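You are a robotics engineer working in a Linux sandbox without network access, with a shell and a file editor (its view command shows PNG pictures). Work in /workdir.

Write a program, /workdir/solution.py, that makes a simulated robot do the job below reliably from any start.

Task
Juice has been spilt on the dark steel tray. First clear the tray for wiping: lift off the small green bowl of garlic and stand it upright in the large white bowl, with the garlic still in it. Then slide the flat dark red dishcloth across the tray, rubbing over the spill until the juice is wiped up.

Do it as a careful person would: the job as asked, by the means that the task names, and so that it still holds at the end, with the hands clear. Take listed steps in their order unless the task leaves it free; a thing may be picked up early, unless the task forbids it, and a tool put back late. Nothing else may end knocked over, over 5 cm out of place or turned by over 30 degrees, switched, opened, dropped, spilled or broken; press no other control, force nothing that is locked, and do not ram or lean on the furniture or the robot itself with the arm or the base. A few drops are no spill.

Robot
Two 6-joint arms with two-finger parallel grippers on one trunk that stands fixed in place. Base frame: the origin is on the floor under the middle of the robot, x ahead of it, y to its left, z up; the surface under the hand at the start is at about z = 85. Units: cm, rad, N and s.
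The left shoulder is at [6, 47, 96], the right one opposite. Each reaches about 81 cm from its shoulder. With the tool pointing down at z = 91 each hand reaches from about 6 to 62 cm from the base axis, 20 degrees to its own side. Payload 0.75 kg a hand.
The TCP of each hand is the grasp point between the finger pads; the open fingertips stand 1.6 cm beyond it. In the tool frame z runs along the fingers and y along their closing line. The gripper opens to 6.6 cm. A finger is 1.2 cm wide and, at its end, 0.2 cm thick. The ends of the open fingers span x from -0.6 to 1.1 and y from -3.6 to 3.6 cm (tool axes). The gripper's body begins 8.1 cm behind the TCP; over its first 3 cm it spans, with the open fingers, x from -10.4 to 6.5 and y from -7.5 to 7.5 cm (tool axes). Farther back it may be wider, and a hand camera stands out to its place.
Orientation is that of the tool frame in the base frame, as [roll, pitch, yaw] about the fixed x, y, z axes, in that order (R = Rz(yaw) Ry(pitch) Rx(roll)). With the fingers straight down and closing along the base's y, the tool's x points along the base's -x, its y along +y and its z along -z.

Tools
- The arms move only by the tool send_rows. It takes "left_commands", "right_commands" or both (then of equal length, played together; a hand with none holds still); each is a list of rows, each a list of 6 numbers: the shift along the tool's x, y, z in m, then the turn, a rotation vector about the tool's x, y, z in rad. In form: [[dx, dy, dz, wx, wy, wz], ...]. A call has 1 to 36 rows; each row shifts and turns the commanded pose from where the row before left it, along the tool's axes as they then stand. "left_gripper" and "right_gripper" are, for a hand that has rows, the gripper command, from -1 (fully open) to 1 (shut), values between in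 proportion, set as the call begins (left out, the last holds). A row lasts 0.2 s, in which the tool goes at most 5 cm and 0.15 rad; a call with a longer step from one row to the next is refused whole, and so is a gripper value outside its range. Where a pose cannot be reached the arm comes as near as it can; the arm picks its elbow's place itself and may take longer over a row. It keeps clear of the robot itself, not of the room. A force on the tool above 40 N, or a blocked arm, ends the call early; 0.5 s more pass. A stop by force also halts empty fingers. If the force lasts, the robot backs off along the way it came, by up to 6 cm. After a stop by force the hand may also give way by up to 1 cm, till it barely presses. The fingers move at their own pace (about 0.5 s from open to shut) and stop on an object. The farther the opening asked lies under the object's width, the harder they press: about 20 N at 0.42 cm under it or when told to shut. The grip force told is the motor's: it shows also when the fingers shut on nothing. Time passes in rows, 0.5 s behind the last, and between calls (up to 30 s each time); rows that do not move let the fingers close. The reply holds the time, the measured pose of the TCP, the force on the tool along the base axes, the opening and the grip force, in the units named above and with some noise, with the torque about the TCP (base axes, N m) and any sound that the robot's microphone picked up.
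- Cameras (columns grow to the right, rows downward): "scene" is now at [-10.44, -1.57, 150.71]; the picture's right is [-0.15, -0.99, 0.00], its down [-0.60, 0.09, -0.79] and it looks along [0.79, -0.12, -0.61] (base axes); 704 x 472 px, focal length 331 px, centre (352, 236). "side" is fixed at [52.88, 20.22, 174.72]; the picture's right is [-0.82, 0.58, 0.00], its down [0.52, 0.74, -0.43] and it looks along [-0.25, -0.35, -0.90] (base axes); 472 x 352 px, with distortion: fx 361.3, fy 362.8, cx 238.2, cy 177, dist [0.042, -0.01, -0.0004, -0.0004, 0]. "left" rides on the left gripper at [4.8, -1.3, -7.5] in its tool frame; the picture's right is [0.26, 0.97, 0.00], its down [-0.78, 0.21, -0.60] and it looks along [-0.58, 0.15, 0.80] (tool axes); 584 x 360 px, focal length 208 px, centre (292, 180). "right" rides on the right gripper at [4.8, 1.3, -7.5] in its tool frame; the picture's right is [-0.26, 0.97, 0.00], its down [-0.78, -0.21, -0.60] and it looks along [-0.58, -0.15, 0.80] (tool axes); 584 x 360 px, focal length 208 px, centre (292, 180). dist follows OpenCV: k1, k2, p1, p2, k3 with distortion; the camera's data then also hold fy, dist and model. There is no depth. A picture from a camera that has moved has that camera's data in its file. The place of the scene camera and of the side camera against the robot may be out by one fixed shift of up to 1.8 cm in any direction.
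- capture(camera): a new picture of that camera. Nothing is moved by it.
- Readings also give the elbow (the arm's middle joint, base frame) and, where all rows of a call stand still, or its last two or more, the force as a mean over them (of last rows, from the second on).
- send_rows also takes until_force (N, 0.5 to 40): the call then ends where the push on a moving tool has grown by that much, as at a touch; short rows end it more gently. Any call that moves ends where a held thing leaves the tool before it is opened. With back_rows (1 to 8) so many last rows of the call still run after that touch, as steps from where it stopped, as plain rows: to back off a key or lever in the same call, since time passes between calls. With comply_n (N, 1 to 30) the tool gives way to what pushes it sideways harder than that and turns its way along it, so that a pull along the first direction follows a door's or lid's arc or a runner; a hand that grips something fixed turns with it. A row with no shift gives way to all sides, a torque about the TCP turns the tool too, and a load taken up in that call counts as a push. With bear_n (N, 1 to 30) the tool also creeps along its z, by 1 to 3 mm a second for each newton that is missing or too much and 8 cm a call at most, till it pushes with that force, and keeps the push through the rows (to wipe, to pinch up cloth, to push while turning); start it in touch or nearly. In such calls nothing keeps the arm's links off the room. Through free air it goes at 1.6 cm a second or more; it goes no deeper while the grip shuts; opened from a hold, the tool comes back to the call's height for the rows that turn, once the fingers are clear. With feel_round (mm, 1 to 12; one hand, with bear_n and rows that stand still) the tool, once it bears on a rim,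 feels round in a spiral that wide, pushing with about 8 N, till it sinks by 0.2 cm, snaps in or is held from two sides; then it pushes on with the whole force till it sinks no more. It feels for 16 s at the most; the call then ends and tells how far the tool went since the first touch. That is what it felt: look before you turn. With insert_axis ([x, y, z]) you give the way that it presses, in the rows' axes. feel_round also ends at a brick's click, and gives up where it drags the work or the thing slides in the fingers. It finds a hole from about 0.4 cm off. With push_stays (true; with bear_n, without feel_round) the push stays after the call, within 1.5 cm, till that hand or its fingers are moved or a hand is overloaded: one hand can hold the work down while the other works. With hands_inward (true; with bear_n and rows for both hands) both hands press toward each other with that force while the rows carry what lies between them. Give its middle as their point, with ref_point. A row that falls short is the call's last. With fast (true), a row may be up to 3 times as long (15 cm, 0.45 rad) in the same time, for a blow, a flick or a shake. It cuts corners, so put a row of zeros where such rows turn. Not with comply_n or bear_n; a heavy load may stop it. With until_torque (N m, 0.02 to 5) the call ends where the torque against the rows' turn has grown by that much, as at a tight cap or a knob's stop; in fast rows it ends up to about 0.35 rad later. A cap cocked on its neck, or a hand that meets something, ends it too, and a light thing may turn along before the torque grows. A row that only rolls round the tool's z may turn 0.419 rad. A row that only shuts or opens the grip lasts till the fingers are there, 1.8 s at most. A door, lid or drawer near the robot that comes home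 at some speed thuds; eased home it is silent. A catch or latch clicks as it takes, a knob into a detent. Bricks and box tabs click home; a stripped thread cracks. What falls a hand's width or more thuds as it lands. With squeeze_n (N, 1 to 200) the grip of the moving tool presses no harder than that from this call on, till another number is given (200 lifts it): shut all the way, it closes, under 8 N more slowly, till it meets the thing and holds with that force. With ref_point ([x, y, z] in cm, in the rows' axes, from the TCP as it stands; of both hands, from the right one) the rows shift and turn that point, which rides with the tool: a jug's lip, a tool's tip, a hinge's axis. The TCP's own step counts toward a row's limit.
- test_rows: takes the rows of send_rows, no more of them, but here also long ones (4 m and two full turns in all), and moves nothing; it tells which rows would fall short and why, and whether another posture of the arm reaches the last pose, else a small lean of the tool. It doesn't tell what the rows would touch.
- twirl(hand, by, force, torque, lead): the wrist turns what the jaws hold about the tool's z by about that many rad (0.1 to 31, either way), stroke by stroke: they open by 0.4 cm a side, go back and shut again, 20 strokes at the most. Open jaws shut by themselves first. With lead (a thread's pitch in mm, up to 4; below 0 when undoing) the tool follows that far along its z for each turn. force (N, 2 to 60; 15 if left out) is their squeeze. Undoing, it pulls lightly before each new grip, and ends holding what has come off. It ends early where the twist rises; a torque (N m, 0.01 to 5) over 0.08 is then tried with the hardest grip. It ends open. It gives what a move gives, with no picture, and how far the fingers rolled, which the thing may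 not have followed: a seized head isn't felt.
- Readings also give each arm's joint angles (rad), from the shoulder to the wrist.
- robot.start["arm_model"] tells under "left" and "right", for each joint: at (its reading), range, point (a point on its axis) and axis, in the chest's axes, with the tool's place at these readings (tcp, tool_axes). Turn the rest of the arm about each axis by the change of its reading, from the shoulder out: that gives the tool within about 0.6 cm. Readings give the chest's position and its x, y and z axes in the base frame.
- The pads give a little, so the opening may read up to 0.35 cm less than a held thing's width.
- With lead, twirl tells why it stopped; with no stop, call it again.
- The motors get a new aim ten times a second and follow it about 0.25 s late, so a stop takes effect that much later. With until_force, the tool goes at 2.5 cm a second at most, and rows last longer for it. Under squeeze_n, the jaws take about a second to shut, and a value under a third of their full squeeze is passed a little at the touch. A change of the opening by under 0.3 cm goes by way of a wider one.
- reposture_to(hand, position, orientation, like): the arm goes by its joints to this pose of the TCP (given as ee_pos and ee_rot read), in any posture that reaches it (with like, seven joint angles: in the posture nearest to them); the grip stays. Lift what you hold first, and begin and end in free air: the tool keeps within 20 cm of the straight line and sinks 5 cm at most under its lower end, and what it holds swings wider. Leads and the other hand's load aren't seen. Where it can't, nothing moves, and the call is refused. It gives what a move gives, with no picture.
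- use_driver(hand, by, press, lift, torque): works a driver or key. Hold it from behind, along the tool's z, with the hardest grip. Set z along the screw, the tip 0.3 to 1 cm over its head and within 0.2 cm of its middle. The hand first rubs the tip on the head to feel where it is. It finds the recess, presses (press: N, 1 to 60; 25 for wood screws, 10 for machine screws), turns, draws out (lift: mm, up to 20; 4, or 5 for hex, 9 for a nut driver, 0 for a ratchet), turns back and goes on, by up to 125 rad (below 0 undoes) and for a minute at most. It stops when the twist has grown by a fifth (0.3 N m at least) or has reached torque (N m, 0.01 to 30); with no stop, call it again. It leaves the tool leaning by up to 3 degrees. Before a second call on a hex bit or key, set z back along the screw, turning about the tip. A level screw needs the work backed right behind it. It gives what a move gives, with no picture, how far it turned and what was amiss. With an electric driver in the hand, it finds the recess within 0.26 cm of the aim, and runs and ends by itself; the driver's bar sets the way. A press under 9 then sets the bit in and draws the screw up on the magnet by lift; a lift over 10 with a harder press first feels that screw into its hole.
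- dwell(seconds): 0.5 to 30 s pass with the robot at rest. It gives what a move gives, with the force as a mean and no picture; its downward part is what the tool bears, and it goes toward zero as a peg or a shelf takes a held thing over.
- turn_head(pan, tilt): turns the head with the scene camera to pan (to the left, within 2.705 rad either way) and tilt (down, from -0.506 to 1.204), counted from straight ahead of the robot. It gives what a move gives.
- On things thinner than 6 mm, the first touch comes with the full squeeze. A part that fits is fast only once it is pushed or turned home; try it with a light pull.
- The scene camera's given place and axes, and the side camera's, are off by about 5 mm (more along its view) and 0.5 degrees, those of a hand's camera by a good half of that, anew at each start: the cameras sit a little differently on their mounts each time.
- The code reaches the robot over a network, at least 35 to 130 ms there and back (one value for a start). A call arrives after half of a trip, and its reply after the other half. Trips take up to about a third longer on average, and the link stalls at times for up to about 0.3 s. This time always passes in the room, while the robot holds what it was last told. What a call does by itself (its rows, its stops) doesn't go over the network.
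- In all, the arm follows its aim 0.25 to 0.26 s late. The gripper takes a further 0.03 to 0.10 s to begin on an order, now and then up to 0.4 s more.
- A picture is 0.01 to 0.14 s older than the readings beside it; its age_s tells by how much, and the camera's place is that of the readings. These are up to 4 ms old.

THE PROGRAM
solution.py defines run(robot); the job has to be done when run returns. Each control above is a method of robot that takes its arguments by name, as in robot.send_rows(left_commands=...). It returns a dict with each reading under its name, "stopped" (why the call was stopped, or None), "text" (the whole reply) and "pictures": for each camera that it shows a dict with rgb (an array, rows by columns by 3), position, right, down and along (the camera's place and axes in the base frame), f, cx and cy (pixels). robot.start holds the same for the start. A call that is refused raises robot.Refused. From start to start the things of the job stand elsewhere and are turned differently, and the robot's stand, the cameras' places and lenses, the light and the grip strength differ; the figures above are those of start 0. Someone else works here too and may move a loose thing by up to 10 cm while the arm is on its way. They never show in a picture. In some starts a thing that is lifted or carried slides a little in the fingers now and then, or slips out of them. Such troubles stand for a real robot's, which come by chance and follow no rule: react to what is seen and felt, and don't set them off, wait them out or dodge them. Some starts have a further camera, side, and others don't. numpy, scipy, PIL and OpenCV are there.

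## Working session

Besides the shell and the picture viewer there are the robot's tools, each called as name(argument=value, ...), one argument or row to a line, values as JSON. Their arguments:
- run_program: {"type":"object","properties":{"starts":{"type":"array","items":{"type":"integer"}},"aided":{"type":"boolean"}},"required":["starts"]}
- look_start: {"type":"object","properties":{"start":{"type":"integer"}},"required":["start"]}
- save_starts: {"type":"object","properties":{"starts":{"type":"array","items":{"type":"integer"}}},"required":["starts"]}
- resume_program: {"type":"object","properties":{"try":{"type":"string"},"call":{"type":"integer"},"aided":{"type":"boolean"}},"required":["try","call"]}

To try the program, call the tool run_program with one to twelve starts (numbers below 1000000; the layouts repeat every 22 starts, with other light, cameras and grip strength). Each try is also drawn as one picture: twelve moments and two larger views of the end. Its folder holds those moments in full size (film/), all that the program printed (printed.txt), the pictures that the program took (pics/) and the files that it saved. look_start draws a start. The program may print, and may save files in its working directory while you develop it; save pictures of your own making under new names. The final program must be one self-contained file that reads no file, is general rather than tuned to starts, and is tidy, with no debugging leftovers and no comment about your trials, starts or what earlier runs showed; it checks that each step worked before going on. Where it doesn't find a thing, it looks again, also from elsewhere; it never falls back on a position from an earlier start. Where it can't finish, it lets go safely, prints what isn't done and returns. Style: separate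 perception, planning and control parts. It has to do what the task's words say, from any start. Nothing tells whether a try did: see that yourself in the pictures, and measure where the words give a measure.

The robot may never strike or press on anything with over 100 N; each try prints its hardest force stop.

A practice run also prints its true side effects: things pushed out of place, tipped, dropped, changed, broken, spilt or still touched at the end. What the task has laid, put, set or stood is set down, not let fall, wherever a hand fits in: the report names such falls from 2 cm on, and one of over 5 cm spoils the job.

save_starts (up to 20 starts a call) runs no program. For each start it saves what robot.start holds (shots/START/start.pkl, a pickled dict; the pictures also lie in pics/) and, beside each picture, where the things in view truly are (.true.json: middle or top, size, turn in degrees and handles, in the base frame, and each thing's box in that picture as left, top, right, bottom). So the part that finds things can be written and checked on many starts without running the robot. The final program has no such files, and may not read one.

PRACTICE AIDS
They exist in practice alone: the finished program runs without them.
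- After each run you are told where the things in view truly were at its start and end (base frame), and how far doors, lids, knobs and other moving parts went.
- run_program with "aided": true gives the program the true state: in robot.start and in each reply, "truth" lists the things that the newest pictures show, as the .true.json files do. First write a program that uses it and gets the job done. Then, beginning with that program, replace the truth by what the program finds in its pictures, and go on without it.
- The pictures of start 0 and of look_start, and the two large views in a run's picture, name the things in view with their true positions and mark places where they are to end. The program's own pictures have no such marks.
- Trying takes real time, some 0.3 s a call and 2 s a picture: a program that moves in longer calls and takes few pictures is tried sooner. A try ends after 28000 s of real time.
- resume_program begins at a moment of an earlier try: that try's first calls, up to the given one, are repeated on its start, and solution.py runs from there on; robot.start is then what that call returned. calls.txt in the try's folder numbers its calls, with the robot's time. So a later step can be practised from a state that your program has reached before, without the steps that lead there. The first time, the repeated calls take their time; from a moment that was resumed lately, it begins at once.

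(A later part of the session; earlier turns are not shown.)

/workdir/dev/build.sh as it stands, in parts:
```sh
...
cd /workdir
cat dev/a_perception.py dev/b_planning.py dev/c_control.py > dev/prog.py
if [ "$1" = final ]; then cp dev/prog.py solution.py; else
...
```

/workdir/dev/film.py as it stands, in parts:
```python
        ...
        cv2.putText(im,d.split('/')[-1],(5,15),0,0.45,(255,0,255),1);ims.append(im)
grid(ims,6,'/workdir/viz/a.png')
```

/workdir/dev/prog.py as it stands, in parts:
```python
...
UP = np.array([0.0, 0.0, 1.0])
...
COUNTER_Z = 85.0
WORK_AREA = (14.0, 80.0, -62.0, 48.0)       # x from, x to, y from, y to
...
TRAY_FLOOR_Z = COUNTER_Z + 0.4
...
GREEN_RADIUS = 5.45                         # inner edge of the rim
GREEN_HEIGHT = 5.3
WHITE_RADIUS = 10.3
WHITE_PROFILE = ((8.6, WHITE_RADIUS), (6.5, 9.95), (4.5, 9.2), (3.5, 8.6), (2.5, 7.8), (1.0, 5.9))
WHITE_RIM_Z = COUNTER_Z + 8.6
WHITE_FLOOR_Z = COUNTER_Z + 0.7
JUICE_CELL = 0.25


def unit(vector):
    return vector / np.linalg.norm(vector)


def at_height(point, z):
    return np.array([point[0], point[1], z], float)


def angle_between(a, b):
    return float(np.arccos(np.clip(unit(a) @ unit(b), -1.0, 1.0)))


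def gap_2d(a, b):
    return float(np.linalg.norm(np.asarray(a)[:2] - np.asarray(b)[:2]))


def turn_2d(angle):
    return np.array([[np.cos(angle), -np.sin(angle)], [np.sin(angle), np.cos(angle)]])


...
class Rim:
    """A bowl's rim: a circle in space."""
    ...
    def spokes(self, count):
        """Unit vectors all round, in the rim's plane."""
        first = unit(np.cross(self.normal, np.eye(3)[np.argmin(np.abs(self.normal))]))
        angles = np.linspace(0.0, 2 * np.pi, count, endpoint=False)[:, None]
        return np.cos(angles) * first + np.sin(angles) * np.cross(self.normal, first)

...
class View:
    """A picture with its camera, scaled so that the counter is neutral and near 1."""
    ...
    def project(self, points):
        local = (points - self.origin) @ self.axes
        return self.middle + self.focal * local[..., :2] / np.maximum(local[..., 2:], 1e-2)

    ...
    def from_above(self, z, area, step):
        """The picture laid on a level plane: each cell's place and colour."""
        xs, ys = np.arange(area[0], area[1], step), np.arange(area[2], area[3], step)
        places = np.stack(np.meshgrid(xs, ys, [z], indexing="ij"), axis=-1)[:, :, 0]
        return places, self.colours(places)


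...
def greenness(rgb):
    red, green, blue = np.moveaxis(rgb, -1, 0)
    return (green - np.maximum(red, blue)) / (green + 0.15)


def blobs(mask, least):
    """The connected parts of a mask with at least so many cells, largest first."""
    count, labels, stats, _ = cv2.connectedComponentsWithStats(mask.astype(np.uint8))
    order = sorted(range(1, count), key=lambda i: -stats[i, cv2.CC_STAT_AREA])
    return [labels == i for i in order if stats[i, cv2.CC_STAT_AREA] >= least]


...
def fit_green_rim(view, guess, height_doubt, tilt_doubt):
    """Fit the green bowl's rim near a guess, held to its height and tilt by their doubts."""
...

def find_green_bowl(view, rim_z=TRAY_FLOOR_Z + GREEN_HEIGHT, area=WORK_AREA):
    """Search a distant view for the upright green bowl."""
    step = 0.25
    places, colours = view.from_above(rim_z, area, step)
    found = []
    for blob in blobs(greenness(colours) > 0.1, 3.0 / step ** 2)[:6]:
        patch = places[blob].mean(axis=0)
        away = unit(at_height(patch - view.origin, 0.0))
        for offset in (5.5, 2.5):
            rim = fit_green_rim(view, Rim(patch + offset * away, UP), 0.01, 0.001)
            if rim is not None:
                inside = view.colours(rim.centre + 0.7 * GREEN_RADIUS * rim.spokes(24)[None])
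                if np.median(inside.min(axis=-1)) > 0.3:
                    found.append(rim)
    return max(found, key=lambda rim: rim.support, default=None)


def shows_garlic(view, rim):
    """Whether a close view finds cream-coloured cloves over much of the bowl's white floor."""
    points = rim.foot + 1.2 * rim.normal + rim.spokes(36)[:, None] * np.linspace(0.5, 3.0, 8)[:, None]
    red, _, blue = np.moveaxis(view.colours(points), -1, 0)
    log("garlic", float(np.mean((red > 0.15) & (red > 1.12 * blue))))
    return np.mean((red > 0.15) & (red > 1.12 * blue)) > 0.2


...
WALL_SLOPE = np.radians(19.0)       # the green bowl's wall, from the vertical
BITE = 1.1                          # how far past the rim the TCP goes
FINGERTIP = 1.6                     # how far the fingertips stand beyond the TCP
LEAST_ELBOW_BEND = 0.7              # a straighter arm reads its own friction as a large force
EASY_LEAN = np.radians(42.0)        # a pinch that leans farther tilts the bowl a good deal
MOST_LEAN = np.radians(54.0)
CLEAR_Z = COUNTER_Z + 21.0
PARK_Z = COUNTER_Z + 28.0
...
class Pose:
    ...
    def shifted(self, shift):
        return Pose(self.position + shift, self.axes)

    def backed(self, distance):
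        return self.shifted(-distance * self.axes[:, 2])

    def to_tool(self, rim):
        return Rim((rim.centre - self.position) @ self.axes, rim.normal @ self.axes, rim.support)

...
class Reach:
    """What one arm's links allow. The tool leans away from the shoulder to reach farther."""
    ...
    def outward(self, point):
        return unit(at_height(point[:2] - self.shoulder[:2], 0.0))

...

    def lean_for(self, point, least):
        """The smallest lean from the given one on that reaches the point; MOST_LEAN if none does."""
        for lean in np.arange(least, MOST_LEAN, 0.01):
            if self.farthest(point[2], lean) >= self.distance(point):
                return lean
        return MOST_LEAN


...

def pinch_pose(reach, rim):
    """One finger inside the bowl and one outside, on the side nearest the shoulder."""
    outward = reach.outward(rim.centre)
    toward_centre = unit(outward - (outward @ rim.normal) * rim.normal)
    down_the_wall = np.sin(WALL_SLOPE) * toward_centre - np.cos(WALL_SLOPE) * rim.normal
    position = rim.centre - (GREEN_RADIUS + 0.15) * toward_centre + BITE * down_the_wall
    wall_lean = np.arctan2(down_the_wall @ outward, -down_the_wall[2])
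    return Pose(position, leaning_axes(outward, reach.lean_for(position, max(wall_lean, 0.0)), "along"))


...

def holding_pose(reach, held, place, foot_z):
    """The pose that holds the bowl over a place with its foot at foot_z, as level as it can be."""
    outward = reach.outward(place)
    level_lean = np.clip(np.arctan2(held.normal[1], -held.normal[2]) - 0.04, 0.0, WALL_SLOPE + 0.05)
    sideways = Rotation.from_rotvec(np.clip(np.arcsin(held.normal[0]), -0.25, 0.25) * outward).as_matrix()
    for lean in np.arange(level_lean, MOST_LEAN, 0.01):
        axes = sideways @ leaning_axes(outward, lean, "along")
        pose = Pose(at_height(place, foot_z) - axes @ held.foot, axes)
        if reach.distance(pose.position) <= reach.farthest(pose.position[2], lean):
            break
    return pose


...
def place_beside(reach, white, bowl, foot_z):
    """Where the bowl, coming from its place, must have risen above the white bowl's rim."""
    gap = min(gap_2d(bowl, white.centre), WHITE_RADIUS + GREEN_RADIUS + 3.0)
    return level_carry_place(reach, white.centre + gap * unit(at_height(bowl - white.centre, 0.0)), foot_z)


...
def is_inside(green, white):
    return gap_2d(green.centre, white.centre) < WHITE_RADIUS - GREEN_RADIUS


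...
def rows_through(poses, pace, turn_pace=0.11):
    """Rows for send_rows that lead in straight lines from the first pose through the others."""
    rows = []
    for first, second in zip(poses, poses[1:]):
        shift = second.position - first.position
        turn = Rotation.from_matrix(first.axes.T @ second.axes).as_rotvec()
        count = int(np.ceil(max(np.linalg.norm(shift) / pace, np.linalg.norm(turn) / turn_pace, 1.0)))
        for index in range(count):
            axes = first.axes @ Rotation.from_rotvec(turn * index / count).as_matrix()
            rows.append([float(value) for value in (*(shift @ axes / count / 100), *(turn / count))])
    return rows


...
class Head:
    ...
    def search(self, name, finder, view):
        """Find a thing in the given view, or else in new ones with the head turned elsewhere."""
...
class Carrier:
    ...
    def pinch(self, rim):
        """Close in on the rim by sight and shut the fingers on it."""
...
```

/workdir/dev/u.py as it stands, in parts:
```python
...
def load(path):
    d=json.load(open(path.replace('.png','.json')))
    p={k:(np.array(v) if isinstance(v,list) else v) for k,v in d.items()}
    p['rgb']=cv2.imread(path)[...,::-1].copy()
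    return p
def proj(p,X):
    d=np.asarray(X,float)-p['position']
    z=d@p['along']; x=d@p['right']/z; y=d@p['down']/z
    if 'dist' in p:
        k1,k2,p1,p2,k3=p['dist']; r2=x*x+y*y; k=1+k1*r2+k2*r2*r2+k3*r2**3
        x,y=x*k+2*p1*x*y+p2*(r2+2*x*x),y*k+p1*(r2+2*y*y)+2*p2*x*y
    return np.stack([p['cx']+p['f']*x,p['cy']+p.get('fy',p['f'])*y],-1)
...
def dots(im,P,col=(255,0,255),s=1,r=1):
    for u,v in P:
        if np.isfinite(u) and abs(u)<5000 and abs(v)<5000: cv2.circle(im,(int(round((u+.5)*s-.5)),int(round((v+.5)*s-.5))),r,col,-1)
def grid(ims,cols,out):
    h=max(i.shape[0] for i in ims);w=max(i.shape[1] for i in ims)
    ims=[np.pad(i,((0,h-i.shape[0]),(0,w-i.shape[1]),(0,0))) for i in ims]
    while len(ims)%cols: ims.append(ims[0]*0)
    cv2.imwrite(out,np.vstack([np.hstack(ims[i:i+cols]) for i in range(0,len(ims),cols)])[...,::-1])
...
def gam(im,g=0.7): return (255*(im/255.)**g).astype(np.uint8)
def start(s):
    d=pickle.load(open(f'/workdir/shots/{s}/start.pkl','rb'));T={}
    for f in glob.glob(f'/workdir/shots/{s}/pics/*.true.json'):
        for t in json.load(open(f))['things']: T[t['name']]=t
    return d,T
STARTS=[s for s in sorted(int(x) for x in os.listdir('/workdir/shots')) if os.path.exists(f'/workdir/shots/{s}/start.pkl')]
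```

run_program(
  starts=[2],
  aided=true,
)

```text
start 2: the program ran to its end; ended at 14 s after 9 calls; force stops 0; side effects: none; picture: runs/016_start2/film.png
truly, at the start (base frame, cm): green bowl middle [56.5, 5.1, 88.0], turned -90.0 degrees; mince bowl top [28.4, -28.3, 85.7], turned 98.0 degrees; dark red dishcloth middle [41.7, 1.8, 86.0], its own corners [[35.6, 8.3, 85.7], [35.5, -4.2, 85.7], [36.0, -4.5, 86.3], [35.9, 8.0, 86.3]], 52% lying open; crescent key middle [31.8, 72.4, 117.3], slid to -0.0 (shut 0.0, open 0.3); round middle key middle [33.1, 73.1, 117.3], slid to -0.0 (shut 0.0, open 0.3); pulse key middle [34.4, 73.8, 117.3], slid to -0.0 (shut 0.0, open 0.3); teal chopper motor middle [31.2, 72.1, 108.3], turned -152.0 degrees; teal chopper lid middle [33.1, 73.1, 99.2], turned -66.0 degrees; steel chopper bowl middle [33.1, 73.1, 91.6], turned -66.0 degrees; white chopper spindle middle [33.1, 73.1, 93.1], turned -90.0 degrees; large white bowl middle [28.4, -28.3, 89.3], turned 98.0 degrees; cooker less key middle [35.3, 42.8, 91.0], slid to -0.0 (shut 0.0, open 0.2); cooker more key middle [35.3, 39.7, 91.0], slid to -0.0 (shut 0.0, open 0.2); steel stock pot middle [55.5, 47.4, 100.5], turned -90.0 degrees; cooker power key middle [35.3, 36.4, 91.0], slid to -0.0 (shut 0.0, open 0.2); black induction cooker middle [50.7, 47.3, 88.0], turned -90.0 degrees
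truly, at the end (base frame, cm): green bowl middle [56.5, 5.1, 88.0], turned -90.0 degrees; mince bowl top [28.4, -28.3, 85.7], turned 98.0 degrees; dark red dishcloth middle [41.7, 1.8, 86.0], its own corners [[35.6, 8.3, 85.7], [35.5, -4.2, 85.7], [36.0, -4.5, 86.3], [35.9, 8.0, 86.3]], 52% lying open; large white bowl middle [28.4, -28.3, 89.3], turned 98.0 degrees; cooker more key middle [35.3, 39.7, 91.0], slid to -0.0 (shut 0.0, open 0.2); cooker less key middle [35.3, 42.8, 91.0], slid to -0.0 (shut 0.0, open 0.2); cooker power key middle [35.3, 36.4, 91.0], slid to -0.0 (shut 0.0, open 0.2); crescent key middle [31.8, 72.4, 117.3], slid to -0.0 (shut 0.0, open 0.3); teal chopper motor middle [31.2, 72.1, 108.3], turned -152.0 degrees; round middle key middle [33.1, 73.1, 117.3], slid to -0.0 (shut 0.0, open 0.3); pulse key middle [34.4, 73.8, 117.3], slid to -0.0 (shut 0.0, open 0.3); steel stock pot middle [55.5, 47.4, 100.5], turned -90.0 degrees; teal chopper lid middle [33.1, 73.1, 99.2], turned -66.0 degrees; black induction cooker middle [50.7, 47.3, 88.0], turned -90.0 degrees; dark steel tray middle [50.5, 13.1, 85.8], turned -90.0 degrees; brown bowl middle [29.5, -50.5, 87.6], turned -90.0 degrees
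truly, parts that move: crescent key slides from 0 (shut) to 3 (open) mm: -0 at the start, -0 to -0 on the way, -0 at the end; round middle key slides from 0 (shut) to 3 (open) mm: -0 at the start, -0 to -0 on the way, -0 at the end; pulse key slides from 0 (shut) to 3 (open) mm: -0 at the start, -0 to -0 on the way, -0 at the end; cooker less key slides from 0 (shut) to 2 (open) mm: -0 at the start, -0 to -0 on the way, -0 at the end; cooker more key slides from 0 (shut) to 2 (open) mm: -0 at the start, -0 to -0 on the way, -0 at the end; cooker power key slides from 0 (shut) to 2 (open) mm: -0 at the start, -0 to -0 on the way, -0 at the end
```

```bash
cd /workdir; python3 - <<'E'
import sys;sys.path.insert(0,'dev')
from u import *
out=pickle.load(open(glob.glob('runs/016*/hand.pkl')[0],'rb'))
ims=[]
for k,(c,p,A) in enumerate(out):
    a=np.arange(-14,14,0.04);b=np.arange(-20,4,0.04)
    ax=A[:,1] if k==0 else A[:,0]
    X=p+a[None,:,None]*ax+b[:,None,None]*A[:,2]
    uv=proj({kk:(np.array(v) if isinstance(v,list) else v) for kk,v in c.items() if kk!='dist'},X).astype(np.float32)
    im=gam(cv2.remap(c['rgb'],uv[...,0],uv[...,1],cv2.INTER_CUBIC),0.5).copy()
    for t in range(-14,14,2):
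        cv2.line(im,(int((t+14)/.04),0),(int((t+14)/.04),600),(255,0,0) if t==0 else (0,160,255),1);cv2.putText(im,str(t),(int((t+14)/.04)+2,590),0,0.4,(255,0,255),1)
    for t in range(-20,4,2):
        cv2.line(im,(0,int((t+20)/.04)),(700,int((t+20)/.04)),(255,0,0) if t==0 else (0,160,255),1);cv2.putText(im,str(t),(2,int((t+20)/.04)-2),0,0.4,(255,0,255),1)
    ims.append(im);print(np.round(A.T@(p-c['position'])/np.linalg.norm(p-c['position']),2))
grid(ims,2,'viz/a.png')
E
```

```text
[-1.    0.01 -0.01]
[ 0.    1.   -0.01]
```

View /workdir/viz/a.png

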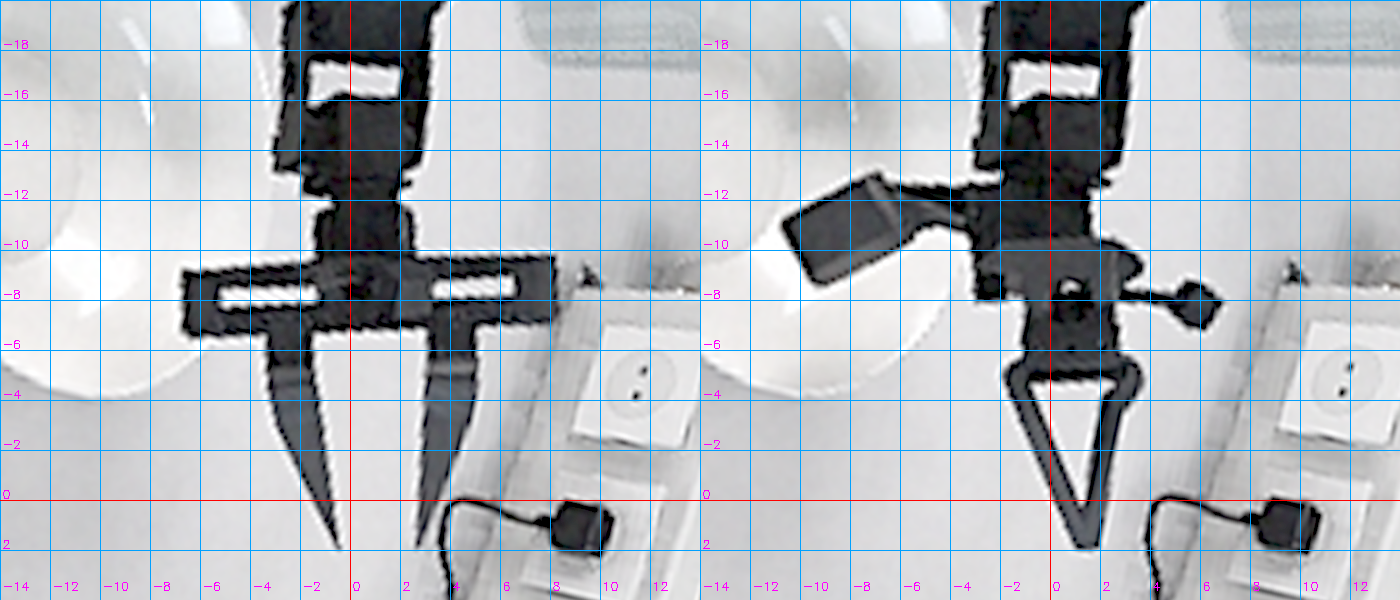

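```bash
cd /workdir; cat > dev/t3.py <<'E'
import sys;sys.path.insert(0,'/workdir/dev')
from u import *
import re,time
from prog import *
np.set_printoptions(precision=2,suppress=True,linewidth=200)
def show(r): return 'None' if r is None else f'{r.centre} n{r.normal} tilt {np.degrees(r.tilt):.0f} s{r.support:.2f}'
def multi(view,guess,hd,td):
    return [fit_green_rim(view,Rim(guess.centre+0.6*UP,unit(UP+0.5*s)),hd,td) for s in Rim(guess.centre,UP).spokes(6)]
cases=[('014_start15',n,c,t) for n,c,t in [(30,(44.3,-8,88.6),26),(36,(44.3,-8,88.6),26),(44,(46.2,-7.8,88.7),29),(47,(46.2,-7.8,88.7),29),(53,(47.9,-7.7,88.7),30),(56,(47.9,-7.7,88.7),30)]]
print(sorted(os.listdir('runs/014_start15/pics'))[:60:2])
for d in sys.argv[1:]:
    fs=sorted(glob.glob(f'runs/{d}/pics/*_right.png'))[-1]
    m=re.search(r'DROP from .*?\[\(\[(.*?)\], (\d+)',open(f'runs/{d}/log.txt').read())
    c=np.array([float(x) for x in m.group(1).split(',')]);print(d,c,m.group(2))
    v=View(load(fs));g=Rim(at_height(c,90.7)+(0,-1,0),UP)
    print('  plain',show(fit_green_rim(v,g,1.5,0.1)))
    t=time.time()
    for r in multi(v,g,1.0,0.3): print('     ',show(r))
    print(time.time()-t)
E
python3 dev/t3.py 015_start0 015_start1 015_start6 015_start7 015_start12 015_start5
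```

```text
['000_left.json', '000_right.json', '000_scene.json', '000_side.json', '005_scene.json', '006_side.json', '008_right.json', '009_right.json', '012_right.json', '014_right.json', '025_right.json', '027_right.json', '028_scene.json', '030_right.json', '032_right.json', '035_scene.json', '036_side.json', '037_scene.json', '039_scene.json', '041_right.json', '044_right.json', '046_right.json', '051_scene.json', '052_side.json', '054_right.json', '057_right.json', '062_scene.json', '063_side.json', '065_right.json', '068_right.json']
015_start0 [47.7 -8.4 88.5] 22
  plain [47.86 -9.37 90.74] n[-0.02 -0.29  0.96] tilt 17 s0.62
      [47.83 -9.37 90.75] n[-0.02 -0.31  0.95] tilt 18 s0.62
      [46.9  -8.22 90.28] n[-0.63  0.44  0.64] tilt 50 s0.72
      [47.81 -9.38 90.73] n[-0.02 -0.34  0.94] tilt 20 s0.63
      [47.8  -9.38 90.74] n[-0.01 -0.35  0.94] tilt 21 s0.63
      [47.8  -9.37 90.77] n[-0.01 -0.35  0.94] tilt 20 s0.63
      [47.81 -9.36 90.77] n[-0.   -0.33  0.94] tilt 19 s0.63
0.1526176929473877
015_start1 [50.6 -7.9 88.7] 28
  plain [50.4  -9.49 90.84] n[-0.03 -0.47  0.88] tilt 28 s0.83
      [49.82 -8.03 90.64] n[-0.44  0.63  0.65] tilt 50 s0.84
      [49.82 -8.04 90.64] n[-0.44  0.62  0.65] tilt 50 s0.83
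      [50.36 -9.49 90.91] n[-0.03 -0.49  0.87] tilt 29 s0.82
      [50.35 -9.5  90.94] n[-0.03 -0.49  0.87] tilt 30 s0.82
      [50.36 -9.49 90.93] n[-0.03 -0.49  0.87] tilt 29 s0.82
      [50.37 -9.49 90.93] n[-0.02 -0.48  0.87] tilt 29 s0.82
0.14932036399841309
015_start6 [ 44.5 -23.3  89. ] 14
  plain [ 44.1  -24.06  91.6 ] n[-0.07 -0.14  0.99] tilt 9 s0.54
      [ 43.73 -22.77  91.12] n[-0.31  0.7   0.65] tilt 50 s0.62
      [ 44.08 -24.05  91.6 ] n[-0.09 -0.16  0.98] tilt 11 s0.54
      [ 44.07 -24.    91.56] n[-0.06 -0.21  0.98] tilt 12 s0.55
      [ 44.07 -23.98  91.55] n[-0.04 -0.23  0.97] tilt 13 s0.55
      [ 44.07 -23.97  91.55] n[-0.04 -0.23  0.97] tilt 14 s0.55
      [ 44.09 -24.    91.55] n[-0.05 -0.2   0.98] tilt 12 s0.56
0.17757797241210938
015_start7 [ 38.  -21.   89.4] 31
  plain [ 37.8  -21.84  91.65] n[-0.29 -0.39  0.87] tilt 29 s0.73
      [ 37.87 -20.48  91.76] n[-0.2   0.59  0.78] tilt 38 s0.78
      [ 37.86 -20.47  91.77] n[-0.2   0.59  0.78] tilt 38 s0.78
      [ 37.7  -21.88  91.83] n[-0.33 -0.42  0.85] tilt 32 s0.72
      [ 37.7  -21.88  91.86] n[-0.32 -0.42  0.85] tilt 32 s0.72
      [ 37.73 -21.86  91.81] n[-0.31 -0.42  0.85] tilt 31 s0.73
      [ 37.88 -20.49  91.79] n[-0.19  0.58  0.79] tilt 38 s0.78
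0.15949177742004395
015_start12 [ 47.  -17.6  89.5] 36
  plain [ 46.34 -18.31  91.71] n[-0.22 -0.58  0.79] tilt 38 s0.83
      [ 46.2  -16.68  91.63] n[-0.28  0.75  0.6 ] tilt 53 s0.88
      [ 46.2  -16.68  91.63] n[-0.28  0.75  0.6 ] tilt 53 s0.88
      [ 46.27 -18.32  91.8 ] n[-0.23 -0.59  0.77] tilt 39 s0.84
      [ 46.26 -18.32  91.83] n[-0.23 -0.59  0.77] tilt 39 s0.84
      [ 46.26 -18.32  91.84] n[-0.22 -0.6   0.77] tilt 39 s0.84
      [ 46.2  -16.69  91.63] n[-0.27  0.75  0.6 ] tilt 53 s0.89
0.14896202087402344
015_start5 [ 49.1 -14.9  87.6] 0
  plain [ 49.01 -15.03  90.01] n[ 0.02 -0.02  1.  ] tilt 1 s0.60
      [ 48.99 -14.99  90.09] n[ 0.02 -0.01  1.  ] tilt 1 s0.61
      [ 48.09 -15.03  89.66] n[-0.66 -0.03  0.75] tilt 41 s0.62
      [ 48.05 -15.05  89.73] n[-0.66 -0.04  0.75] tilt 42 s0.62
      [ 49.   -15.04  90.04] n[ 0.02 -0.03  1.  ] tilt 2 s0.62
      [ 49.   -15.02  90.1 ] n[ 0.03 -0.02  1.  ] tilt 2 s0.61
      [ 48.97 -14.99  90.15] n[ 0.04 -0.01  1.  ] tilt 2 s0.61
0.15937423706054688
```

```bash
cd /workdir; cat > dev/t4.py <<'E'
import sys;sys.path.insert(0,'/workdir/dev')
from u import *
import re,time
from prog import *
np.set_printoptions(precision=2,suppress=True,linewidth=200)
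def show(r): return 'None' if r is None else f'{r.centre} n{r.normal} tilt {np.degrees(r.tilt):.0f} s{r.support:.2f}'
ims=[]
for f in sorted(glob.glob('runs/014_start15/pics/*_scene.png'))[1:9]:
    p=load(f);v=View(p);g=find_green_bowl(v);print(f[-13:],show(g))
    if g is None: g=Rim(np.array([44,-9,90.7]),UP)
    r=fit_green_rim(v,g,0.01,0.3);print('    ',show(r))
    if r: r=fit_green_rim(v,r,0.01,0.3);print('    ',show(r))
    c=v.project(g.centre).astype(int);im=cv2.resize(p['rgb'][c[1]-40:c[1]+40,c[0]-40:c[0]+40],None,fx=4,fy=4,interpolation=cv2.INTER_CUBIC)
    if r: dots(im,v.project(r.centre+GREEN_RADIUS*r.spokes(24))-c+40,s=4)
    ims.append(im)
grid(ims,4,'viz/a.png')
t=[]
for s in STARTS:
    d,T=start(s);v=View(d['pictures']['scene']);g=find_green_bowl(v)
    if g is None: t.append(None);continue
    r=fit_green_rim(v,g,0.01,0.3);t.append((round(g.support,2),r and round(r.support,2),r and round(np.degrees(r.tilt))))
print([tuple(float(x) if x is not None else None for x in a) if a else None for a in t])
E
python3 dev/t4.py
```

```text
005_scene.png [56.03  4.21 90.7 ] n[-0.  0.  1.] tilt 0 s0.57
     [56.13  4.22 90.7 ] n[-0.04  0.03  1.  ] tilt 2 s0.58
     [56.13  4.21 90.7 ] n[-0.03  0.02  1.  ] tilt 2 s0.58
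028_scene.png [53.64  0.05 90.7 ] n[ 0. -0.  1.] tilt 0 s0.39
     [53.63  0.09 90.7 ] n[ 0.02 -0.01  1.  ] tilt 1 s0.38
     [53.63  0.09 90.7 ] n[ 0.01 -0.01  1.  ] tilt 1 s0.38
035_scene.png None
     [43.82 -9.93 90.7 ] n[ 0.07 -0.47  0.88] tilt 29 s0.31
     [43.66 -9.82 90.77] n[ 0.09 -0.49  0.87] tilt 30 s0.30
037_scene.png None
     [ 43.85 -10.    90.7 ] n[ 0.05 -0.47  0.88] tilt 28 s0.29
     [43.7  -9.84 90.79] n[ 0.08 -0.49  0.87] tilt 30 s0.30
039_scene.png [ 45.63 -10.38  90.7 ] n[-0. -0.  1.] tilt 0 s0.24
     [43.57 -9.67 90.7 ] n[ 0.05 -0.5   0.87] tilt 30 s0.34
     [43.52 -9.62 90.73] n[ 0.06 -0.5   0.86] tilt 31 s0.37
051_scene.png [ 47.79 -10.77  90.7 ] n[-0. -0.  1.] tilt 0 s0.28
     [ 45.82 -10.07  90.7 ] n[ 0.02 -0.48  0.87] tilt 29 s0.34
     [ 45.65 -10.    90.74] n[ 0.04 -0.5   0.87] tilt 30 s0.34
062_scene.png [ 49.87 -10.88  90.7 ] n[-0. -0.  1.] tilt 0 s0.26
     [47.43 -9.96 90.7 ] n[ 0.01 -0.54  0.84] tilt 33 s0.32
     [47.17 -9.82 90.79] n[ 0.04 -0.57  0.82] tilt 35 s0.32
074_scene.png [ 52.95 -10.91  90.7 ] n[-0. -0.  1.] tilt 0 s0.26
     [50.53 -9.94 90.7 ] n[ 0.   -0.56  0.83] tilt 34 s0.35
     [50.27 -9.81 90.79] n[ 0.03 -0.59  0.81] tilt 36 s0.36
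[(0.58, 0.62, 3.0), (0.62, 0.63, 3.0), (0.69, 0.69, 1.0), None, (0.66, 0.64, 2.0), (0.8, 0.79, 2.0), (0.53, 0.53, 1.0), (0.73, 0.72, 2.0), (0.68, 0.69, 3.0), (0.56, 0.56, 1.0), (0.63, 0.65, 3.0), (0.3, 0.29, 4.0), (0.69, 0.72, 1.0), (0.52, 0.54, 3.0), (0.46, 0.48, 3.0), (0.42, 0.42, 2.0), (0.53, 0.57, 3.0), (0.67, 0.62, 2.0), (0.41, 0.42, 6.0), None, (0.81, 0.81, 1.0), (0.76, 0.76, 1.0), (0.87, 0.87, 1.0), (0.61, 0.61, 3.0), (0.48, 0.48, 3.0), (0.67, 0.67, 1.0), (0.36, 0.35, 3.0), None, (0.59, 0.57, 1.0), (0.57, 0.57, 0.0), (0.62, 0.62, 1.0), (0.62, 0.66, 4.0), (0.72, 0.74, 3.0), (0.78, 0.78, 0.0), (0.43, 0.49, 5.0), (0.8, 0.8, 1.0), (0.4, 0.38, 4.0), (0.32, 0.33, 2.0), (0.56, 0.56, 1.0)]
```

View /workdir/viz/a.png

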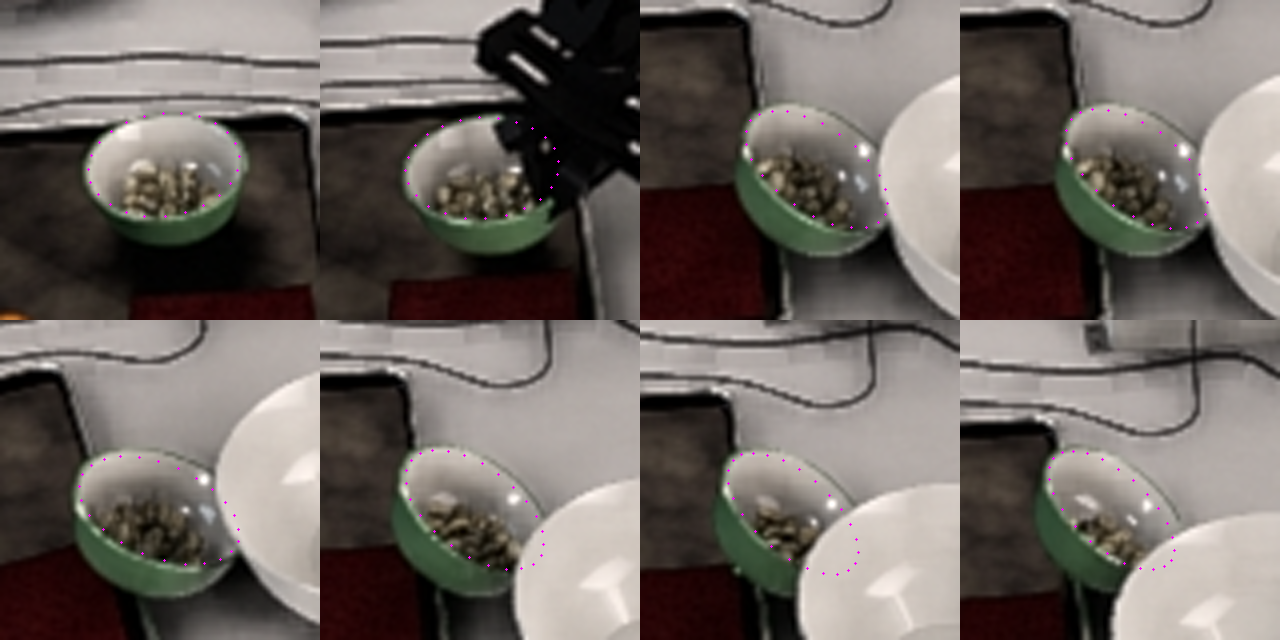

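```bash
cd /workdir; mkdir -p dev/old1; cp dev/[abc]_*.py dev/old1/; python3 - <<'E'
import re
p='dev/a_perception.py';s=open(p).read()
old=s[s.index('def find_green_bowl'):s.index('def shows_garlic')]
new='''def fit_resting_rim(view, guess, height_doubt, tilt_doubt):
    """Fit the rim of a bowl that may lean on something; the tilt's doubt is for one that does not."""
    rim = fit_green_rim(view, guess, height_doubt, 0.3)
    if rim is None or rim.tilt > LEANING:
        return rim
    return fit_green_rim(view, Rim(rim.centre, UP), height_doubt, tilt_doubt)


def find_green_bowl(view):
    """Search the whole work area for a green patch that borders a white inside."""
    step = 0.25
    places, colours = view.from_above(GREEN_RIM_Z, WORK_AREA, step)
    found = []
    for blob in blobs(greenness(colours) > 0.1, 3.0 / step ** 2)[:6]:
        patch = places[blob].mean(axis=0)
        away = unit(at_height(patch - view.origin, 0.0))
        for offset in (5.5, 2.5):
            rim = fit_resting_rim(view, Rim(patch + offset * away, UP), 0.01, 0.001)
            if rim is not None and rim.tilt < TIPPED:
                inside = view.colours(rim.centre + 0.7 * GREEN_RADIUS * rim.spokes(24)[None])
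                if np.median(inside.min(axis=-1)) > 0.2:
                    found.append(rim)
    return max(found, key=lambda rim: rim.support - 0.1 * rim.tilt, default=None)


'''
s=s.replace(old,new)
s=s.replace("GREEN_HEIGHT = 5.3\n","GREEN_HEIGHT = 5.3\nGREEN_RIM_Z = TRAY_FLOOR_Z + GREEN_HEIGHT\n")
s=s.replace("JUICE_CELL = 0.25\n","JUICE_CELL = 0.25\nLEANING = 0.17                              # a smaller tilt of the green bowl counts as upright\nTIPPED = 0.9\n")
s=s.replace('''def turn_2d(angle):''','''def turn_3d(rotation_vector):
    return Rotation.from_rotvec(rotation_vector).as_matrix()


def turn_2d(angle):''')
open(p,'w').write(s)

p='dev/b_planning.py';s=open(p).read()
old=s[s.index('EASY_LEAN ='):s.index('MOST_LEAN =')]
s=s.replace(old,'')
s=s.replace("CLEAR_Z = ","EASY_STRAIN = 0.4                   # a more strained pinch is better left to the other arm\nIMPOSSIBLE_STRAIN = 3.0\nNEAR_WHITE = WHITE_RADIUS + GREEN_RADIUS + 3.0      # nearer middles leave no room for the fingers\nCLEAR_Z = ",1)
s=s.replace('''    def backed(self, distance):''','''    def turned(self, rotation_vector):
        return Pose(self.position, turn_3d(rotation_vector) @ self.axes)

    def backed(self, distance):''')
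s=s.replace('''    def lean_for(self, point, least):''','''    def overreach(self, pose):
        return np.linalg.norm(pose.backed(self.hand).position - self.shoulder) - self.span

    def leaned(self, pose):
        """The pose, leaning outward by as much more as it takes to be reached."""
        step = turn_3d(0.01 * np.cross(self.outward(pose.position), UP))
        while self.overreach(pose) > 0.0 and pose.lean < MOST_LEAN:
            pose = Pose(pose.position, step @ pose.axes)
        return pose

    def lean_for(self, point, least):''')
old=s[s.index('def pinch_pose'):s.index('def holding_pose')]
new='''def hand_outline(opening):
    """Points on the outside of the fingers, of their rail and of the cameras, in the tool frame."""
    points = [(x, y, -7.2) for x in (-3.0, 3.0) for y in np.linspace(-7.5, 7.5, 9)]
    points += [(x, y, -7.6) for x in np.linspace(-10.4, 6.5, 10) for y in (-2.0, 2.0)]
    for z in np.linspace(-6.5, FINGERTIP, 10):
        width, thickness = (np.interp(z, (-4.5, FINGERTIP), ends) for ends in ((2.8, 0.7), (2.6, 0.2)))
        points += [(x * width, y * (opening / 2 + thickness), z) for x in (-1, 0, 1) for y in (-1, 1)]
    return np.array(points)


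def clearance(points, white, inside):
    """How far points keep from the floor and from their side of the white bowl's wall."""
    heights, radii = np.array(WHITE_PROFILE[::-1]).T
    beyond = (np.linalg.norm(points[:, :2] - white.centre[:2], axis=1)
              - np.interp(points[:, 2] - COUNTER_Z, heights, radii))
    from_wall = np.maximum(-beyond - 0.4 if inside else beyond, points[:, 2] - WHITE_RIM_Z)
    return min(from_wall.min(), points[:, 2].min() - TRAY_FLOOR_Z)


def opening_for_wall(play, misfit):
    """The opening that leaves so much play round a wall that stands askew between the fingers."""
    return 0.4 + play + 3.0 * abs(misfit)


@dataclass
class Pinch:
    """A way to take the green bowl by its rim, with one finger inside and one outside."""
    reach: Reach
    heading: float          # round the rim, from the side nearest the shoulder
    raised: float           # the fingers follow the wall (0) or point straight down (1)
    play: float

    def on_wall(self, rim):
        """The pose in which the fingers would lie flat on the wall."""
        way = turn_3d(self.heading * UP) @ self.reach.outward(rim.centre)
        inward = unit(way - (way @ rim.normal) * rim.normal)
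        z = np.sin(WALL_SLOPE) * inward - np.cos(WALL_SLOPE) * rim.normal
        y = np.cos(WALL_SLOPE) * inward + np.sin(WALL_SLOPE) * rim.normal
        return Pose(rim.centre - (GREEN_RADIUS + 0.15) * inward + BITE * z,
                    np.column_stack([np.cross(y, z), y, z]))

    def pose(self, rim):
        wall = self.on_wall(rim)
        rising = self.raised * wall.lean * unit(np.cross(wall.axes[:, 2], -UP) + 1e-9)
        z = self.reach.leaned(wall.turned(rising)).axes[:, 2]
        x = unit(np.cross(wall.axes[:, 1], z))
        return Pose(wall.position, np.column_stack([x, np.cross(z, x), z]))

    def skew(self, rim):
        """The fingers' swing along the wall, and their misfit across it, which shutting takes out."""
        return np.arcsin(self.pose(rim).axes[:, 2] @ self.on_wall(rim).axes[:, :2])

    def opening(self, rim):
        return opening_for_wall(self.play, self.skew(rim)[1])

    def held_rim(self, rim):
        """Where the rim lies in the tool frame once the fingers are shut."""
        wall = self.on_wall(rim)
        return wall.turned(self.skew(rim)[0] * wall.axes[:, 1]).to_tool(rim)

    def strain(self, rim, white):
        """How awkward the pinch is: by the tilt it causes, by lack of room, by dipping into the garlic."""
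        pose, (swing, misfit) = self.pose(rim), np.abs(self.skew(rim))
        points = hand_outline(opening_for_wall(self.play, misfit)) @ pose.axes.T
        room = min(clearance(points + pose.backed(back).position, white, is_inside(rim, white))
                   for back in (0.0, 2.0, 4.0))
        dip = rim.centre[2] - BITE - pose.position[2]
        impossible = pose.lean >= MOST_LEAN or misfit > 0.62 or swing > 0.42 or room < -0.5
        return (misfit + 0.6 * swing + 0.1 * abs(self.heading) + 0.08 * (2.6 - self.play)
                + 0.3 * max(0.0, 1.5 - room) + 0.1 * max(0.0, dip) + IMPOSSIBLE_STRAIN * impossible)


def best_pinch(reach, rim, white):
    """The least strained pinch for one arm, and its strain."""
    pinches = [Pinch(reach, heading, raised, play) for heading in np.radians(np.arange(-72, 73, 24))
               for raised in (0.0, 0.5, 1.0) for play in (2.6, 1.5)]
    strains = [pinch.strain(rim, white) for pinch in pinches]
    return pinches[np.argmin(strains)], min(strains)


def is_well_held(held, as_pinched):
    """Whether the fingertips still reach well down the wall, and the bowl has not swung round."""
    rim_at_fingers = held.centre @ held.normal / held.normal[2]
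    log("overlap", float(FINGERTIP - rim_at_fingers), "swing", angle_between(held.normal, as_pinched.normal))
    return FINGERTIP - rim_at_fingers > 1.4 and angle_between(held.normal, as_pinched.normal) < 0.4


def freeing_pose(reach, pose, rim, white):
    """Up off the floor and away from the white bowl's wall; drawn in if the arm is at full stretch."""
    gap = gap_2d(rim.centre, white.centre)
    aside = -min(gap, 2.0) if is_inside(rim, white) else np.clip(NEAR_WHITE - 1.0 - gap, 0.0, 2.5)
    freed = pose.shifted(5.0 * UP + aside * at_height(rim.centre - white.centre, 0.0) / max(gap, 0.1))
    return freed.shifted(-np.clip(reach.overreach(freed), 0.0, 1.5) * reach.outward(freed.position))


'''
s=s.replace(old,new)
s=s.replace("Rotation.from_rotvec(np.clip(np.arcsin(held.normal[0]), -0.25, 0.25) * outward).as_matrix()","turn_3d(np.clip(np.arcsin(held.normal[0]), -0.3, 0.3) * outward)")
s=s.replace("Rotation.from_rotvec(turn * index / count).as_matrix()","turn_3d(turn * index / count)")
s=s.replace("gap = min(gap_2d(bowl, white.centre), WHITE_RADIUS + GREEN_RADIUS + 3.0)","gap = min(gap_2d(bowl, white.centre), NEAR_WHITE)")
s=s.replace("return gap_2d(green.centre, white.centre) < WHITE_RADIUS - GREEN_RADIUS","return gap_2d(green.centre, white.centre) < WHITE_RADIUS - 3.0")
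open(p,'w').write(s)
E
cat dev/a_perception.py dev/b_planning.py > dev/prog.py
cat > dev/t5.py <<'E'
import sys;sys.path.insert(0,'/workdir/dev')
from u import *
import time,prog
from prog import *
np.set_printoptions(precision=2,suppress=True,linewidth=200)
d,T=start(0);R={s:Reach(d,s) for s in('right','left')}
def rim(c,n): n=unit(np.array(n,float));return Rim(np.array(c,float),n)
cases={'nominal':((56.5,5.1,90.7),(0,0,1),(49.3,-19.9)),'far':((61.5,5.1,90.7),(0,0,1),(54,-26.6)),'relay':((59.5,1,90.7),(0,0,1),(54,-26.6)),
'A0':((47.8,-9.4,90.8),(0,-.35,.94),(41.4,-28.7)),'A1':((50.4,-9.4,90.9),(0,-.48,.87),(49.5,-24.6)),'A15':((44.3,-9.2,91),(0,-.45,.89),(39.6,-22.4)),
'B2':((39.4,-13.7,90.3),(0,0,1),(28.4,-28.3)),'B4':((50.3,-11.8,90.3),(0,0,1),(47.5,-29.7)),'B5':((49.1,-14.9,90.3),(0,0,1),(46.1,-29.7)),'B9':((45.4,-11.5,90.3),(0,0,1),(46.4,-26.6)),
'Bx':((44,-11.5,90.3),(0,0,1),(35,-23.5)),
'C6':((44.2,-23.9,91.6),(-.06,-.22,.97),(43.1,-26.7)),'C7':((37.3,-22,91.7),(-.3,-.42,.85),(36.3,-25.3)),'C12':((46.4,-19,91.7),(-.2,-.56,.8),(45.7,-22.1)),
'Cmid':((45.7,-22.1,91),(0,0,1),(45.7,-22.1)),'Cnear':((44.5,-23,91.1),(0,0,1),(45.7,-22.1)),'Cback':((43,-24,91.7),(.4,.3,.85),(45.7,-22.1)),'Cfar':((48.5,-20.5,91.7),(-.45,-.27,.85),(45.7,-22.1)),'Cright':((47,-25,91.7),(-.2,.5,.85),(45.7,-22.1)),
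'inleaning':((50,-0.5,91.2),(0,.35,.94),(45.7,-22.1)),'oncloth':((46,0,91.2),(.15,0,.98),(40,-22.1))}
for k,(c,n,w) in cases.items():
    g=rim(c,n);W=Rim(at_height(w,93.6),UP);out=[]
    for s in R:
        t=time.time();p,st=best_pinch(R[s],g,W);po=p.pose(g)
        room=clearance(hand_outline(p.opening(g))@po.axes.T+po.position,W,is_inside(g,W))
        out.append(f'{s[0]} {st:.2f} h{np.degrees(p.heading):.0f} r{p.raised} p{p.play} lean{np.degrees(po.lean):.0f} skew{np.degrees(p.skew(g)).round()} room{room:.1f}')
    print(k,*out,f'{time.time()-t:.2f}s',sep=' | ')
for f in sorted(glob.glob('runs/014_start15/pics/*_scene.png'))[1:9]:
    g=find_green_bowl(View(load(f)));print(g and (g.centre,round(np.degrees(g.tilt)),round(g.support,2)))
o=[]
for s in STARTS:
    d,T=start(s);g=find_green_bowl(View(d['pictures']['scene']));o.append(g and f"{gap_2d(g.centre,T['green bowl']['centre']):.1f}/{np.degrees(g.tilt):.0f}")
print(o)
E
python3 dev/t5.py
```

```text
nominal | r 0.43 h0 r0.5 p2.6 lean35 skew[ 0. 16.] room1.6 | l 0.00 h0 r0.0 p2.6 lean19 skew[0. 0.] room2.2 | 0.05s
far | r 0.51 h0 r1.0 p2.6 lean46 skew[ 0. 27.] room1.4 | l 0.11 h0 r0.5 p2.6 lean26 skew[0. 7.] room2.0 | 0.08s
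relay | r 0.23 h0 r0.5 p2.6 lean32 skew[ 0. 13.] room1.8 | l 0.17 h0 r1.0 p2.6 lean29 skew[ 0. 10.] room1.9 | 0.09s
A0 | r 0.17 h-72 r0.0 p2.6 lean20 skew[0. 0.] room1.3 | l 0.46 h0 r0.0 p2.6 lean31 skew[ 1. 26.] room3.2 | 0.10s
A1 | r 0.29 h-72 r0.5 p2.6 lean13 skew[-13.  -2.] room2.5 | l 0.84 h-24 r0.0 p2.6 lean38 skew[18. 35.] room4.5 | 0.12s
A15 | r 0.50 h-72 r0.5 p2.6 lean13 skew[-12.  -3.] room0.9 | l 0.46 h0 r0.0 p2.6 lean28 skew[ 1. 26.] room2.6 | 0.10s
B2 | r 0.08 h-48 r0.0 p2.6 lean19 skew[0. 0.] room1.8 | l 0.10 h0 r1.0 p2.6 lean25 skew[-0.  6.] room1.6 | 0.08s
B4 | r 0.04 h-24 r0.0 p2.6 lean19 skew[ 0. -0.] room1.8 | l 0.40 h0 r1.0 p2.6 lean38 skew[-0. 19.] room1.3 | 0.11s
B5 | r 0.07 h-24 r0.0 p2.6 lean19 skew[ 0. -0.] room1.4 | l 0.53 h0 r0.5 p1.5 lean44 skew[ 0. 25.] room1.5 | 0.13s
B9 | r 0.04 h-24 r0.0 p2.6 lean19 skew[0. 0.] room1.6 | l 0.16 h0 r0.0 p2.6 lean28 skew[-0.  9.] room1.5 | 0.09s
Bx | r 0.13 h-72 r0.0 p2.6 lean19 skew[-0. -0.] room1.8 | l 0.12 h0 r0.5 p2.6 lean26 skew[-0.  7.] room1.6 | 0.08s
C6 | r 0.65 h0 r0.5 p1.5 lean15 skew[ -5. -14.] room0.9 | l 5.54 h0 r0.5 p2.6 lean54 skew[-1. 44.] room-4.3 | 0.15s
C7 | r 1.20 h72 r0.5 p2.6 lean22 skew[ 14. -16.] room-0.3 | l 5.25 h-24 r1.0 p1.5 lean49 skew[ 5. 49.] room-2.6 | 0.14s
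C12 | r 0.96 h-72 r0.5 p1.5 lean18 skew[-18.  -4.] room-0.1 | l 5.46 h-24 r1.0 p2.6 lean54 skew[ 8. 60.] room-2.8 | 0.15s
Cmid | r 0.64 h0 r0.0 p1.5 lean19 skew[-0.  0.] room-0.4 | l 5.36 h72 r1.0 p2.6 lean54 skew[-52.   0.] room-4.1 | 0.13s
Cnear | r 0.94 h-72 r0.5 p1.5 lean9 skew[ 0. -9.] room-0.4 | l 5.33 h72 r1.0 p2.6 lean54 skew[-52.   0.] room-4.0 | 0.13s
Cback | r 0.60 h0 r0.0 p1.5 lean12 skew[-0. -0.] room-0.2 | l 4.54 h72 r0.0 p2.6 lean54 skew[-39.   6.] room-1.5 | 0.11s
Cfar | r 1.11 h72 r0.5 p1.5 lean20 skew[ 16. -12.] room-0.0 | l 5.42 h-24 r1.0 p2.6 lean54 skew[ 1. 40.] room-4.1 | 0.12s
Cright | r 0.58 h48 r0.0 p1.5 lean21 skew[-0.  0.] room0.1 | l 4.94 h72 r0.5 p2.6 lean54 skew[-18.  -3.] room-3.6 | 0.09s
inleaning | r 0.13 h0 r0.0 p2.6 lean19 skew[-0.  7.] room2.6 | l 0.08 h48 r0.0 p2.6 lean27 skew[-0.  0.] room2.7 | 0.04s
oncloth | r 0.00 h0 r0.0 p2.6 lean15 skew[-0.  0.] room1.7 | l 0.00 h0 r0.0 p2.6 lean15 skew[0. 0.] room3.3 | 0.04s
(array([56.03,  4.21, 90.7 ]), 0, np.float64(0.57))
(array([53.66,  0.06, 90.7 ]), 0, np.float64(0.39))
(array([43.81, -9.93, 90.7 ]), 28, np.float64(0.3))
(array([43.9 , -9.97, 90.7 ]), 28, np.float64(0.3))
(array([43.53, -9.65, 90.7 ]), 30, np.float64(0.35))
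(array([ 45.83, -10.09,  90.7 ]), 29, np.float64(0.34))
(array([47.45, -9.97, 90.7 ]), 33, np.float64(0.32))
(array([50.53, -9.95, 90.7 ]), 34, np.float64(0.35))
['1.2/0', '0.5/0', '0.6/0', '1.8/0', '1.5/0', '2.0/0', '1.1/0', '1.6/0', '1.4/0', '1.4/0', '2.8/0', '2.1/0', '0.4/0', '1.9/0', '1.9/0', '1.0/0', '1.9/0', '1.2/0', '0.6/0', None, '1.3/0', '0.7/0', '1.0/0', '1.0/0', '2.4/0', '1.1/0', '1.5/0', '0.9/0', '0.5/0', '1.0/0', '0.2/0', '1.7/0', '1.3/0', '1.1/0', '2.2/0', '2.7/0', '0.6/0', '0.4/0', '1.8/0']
```

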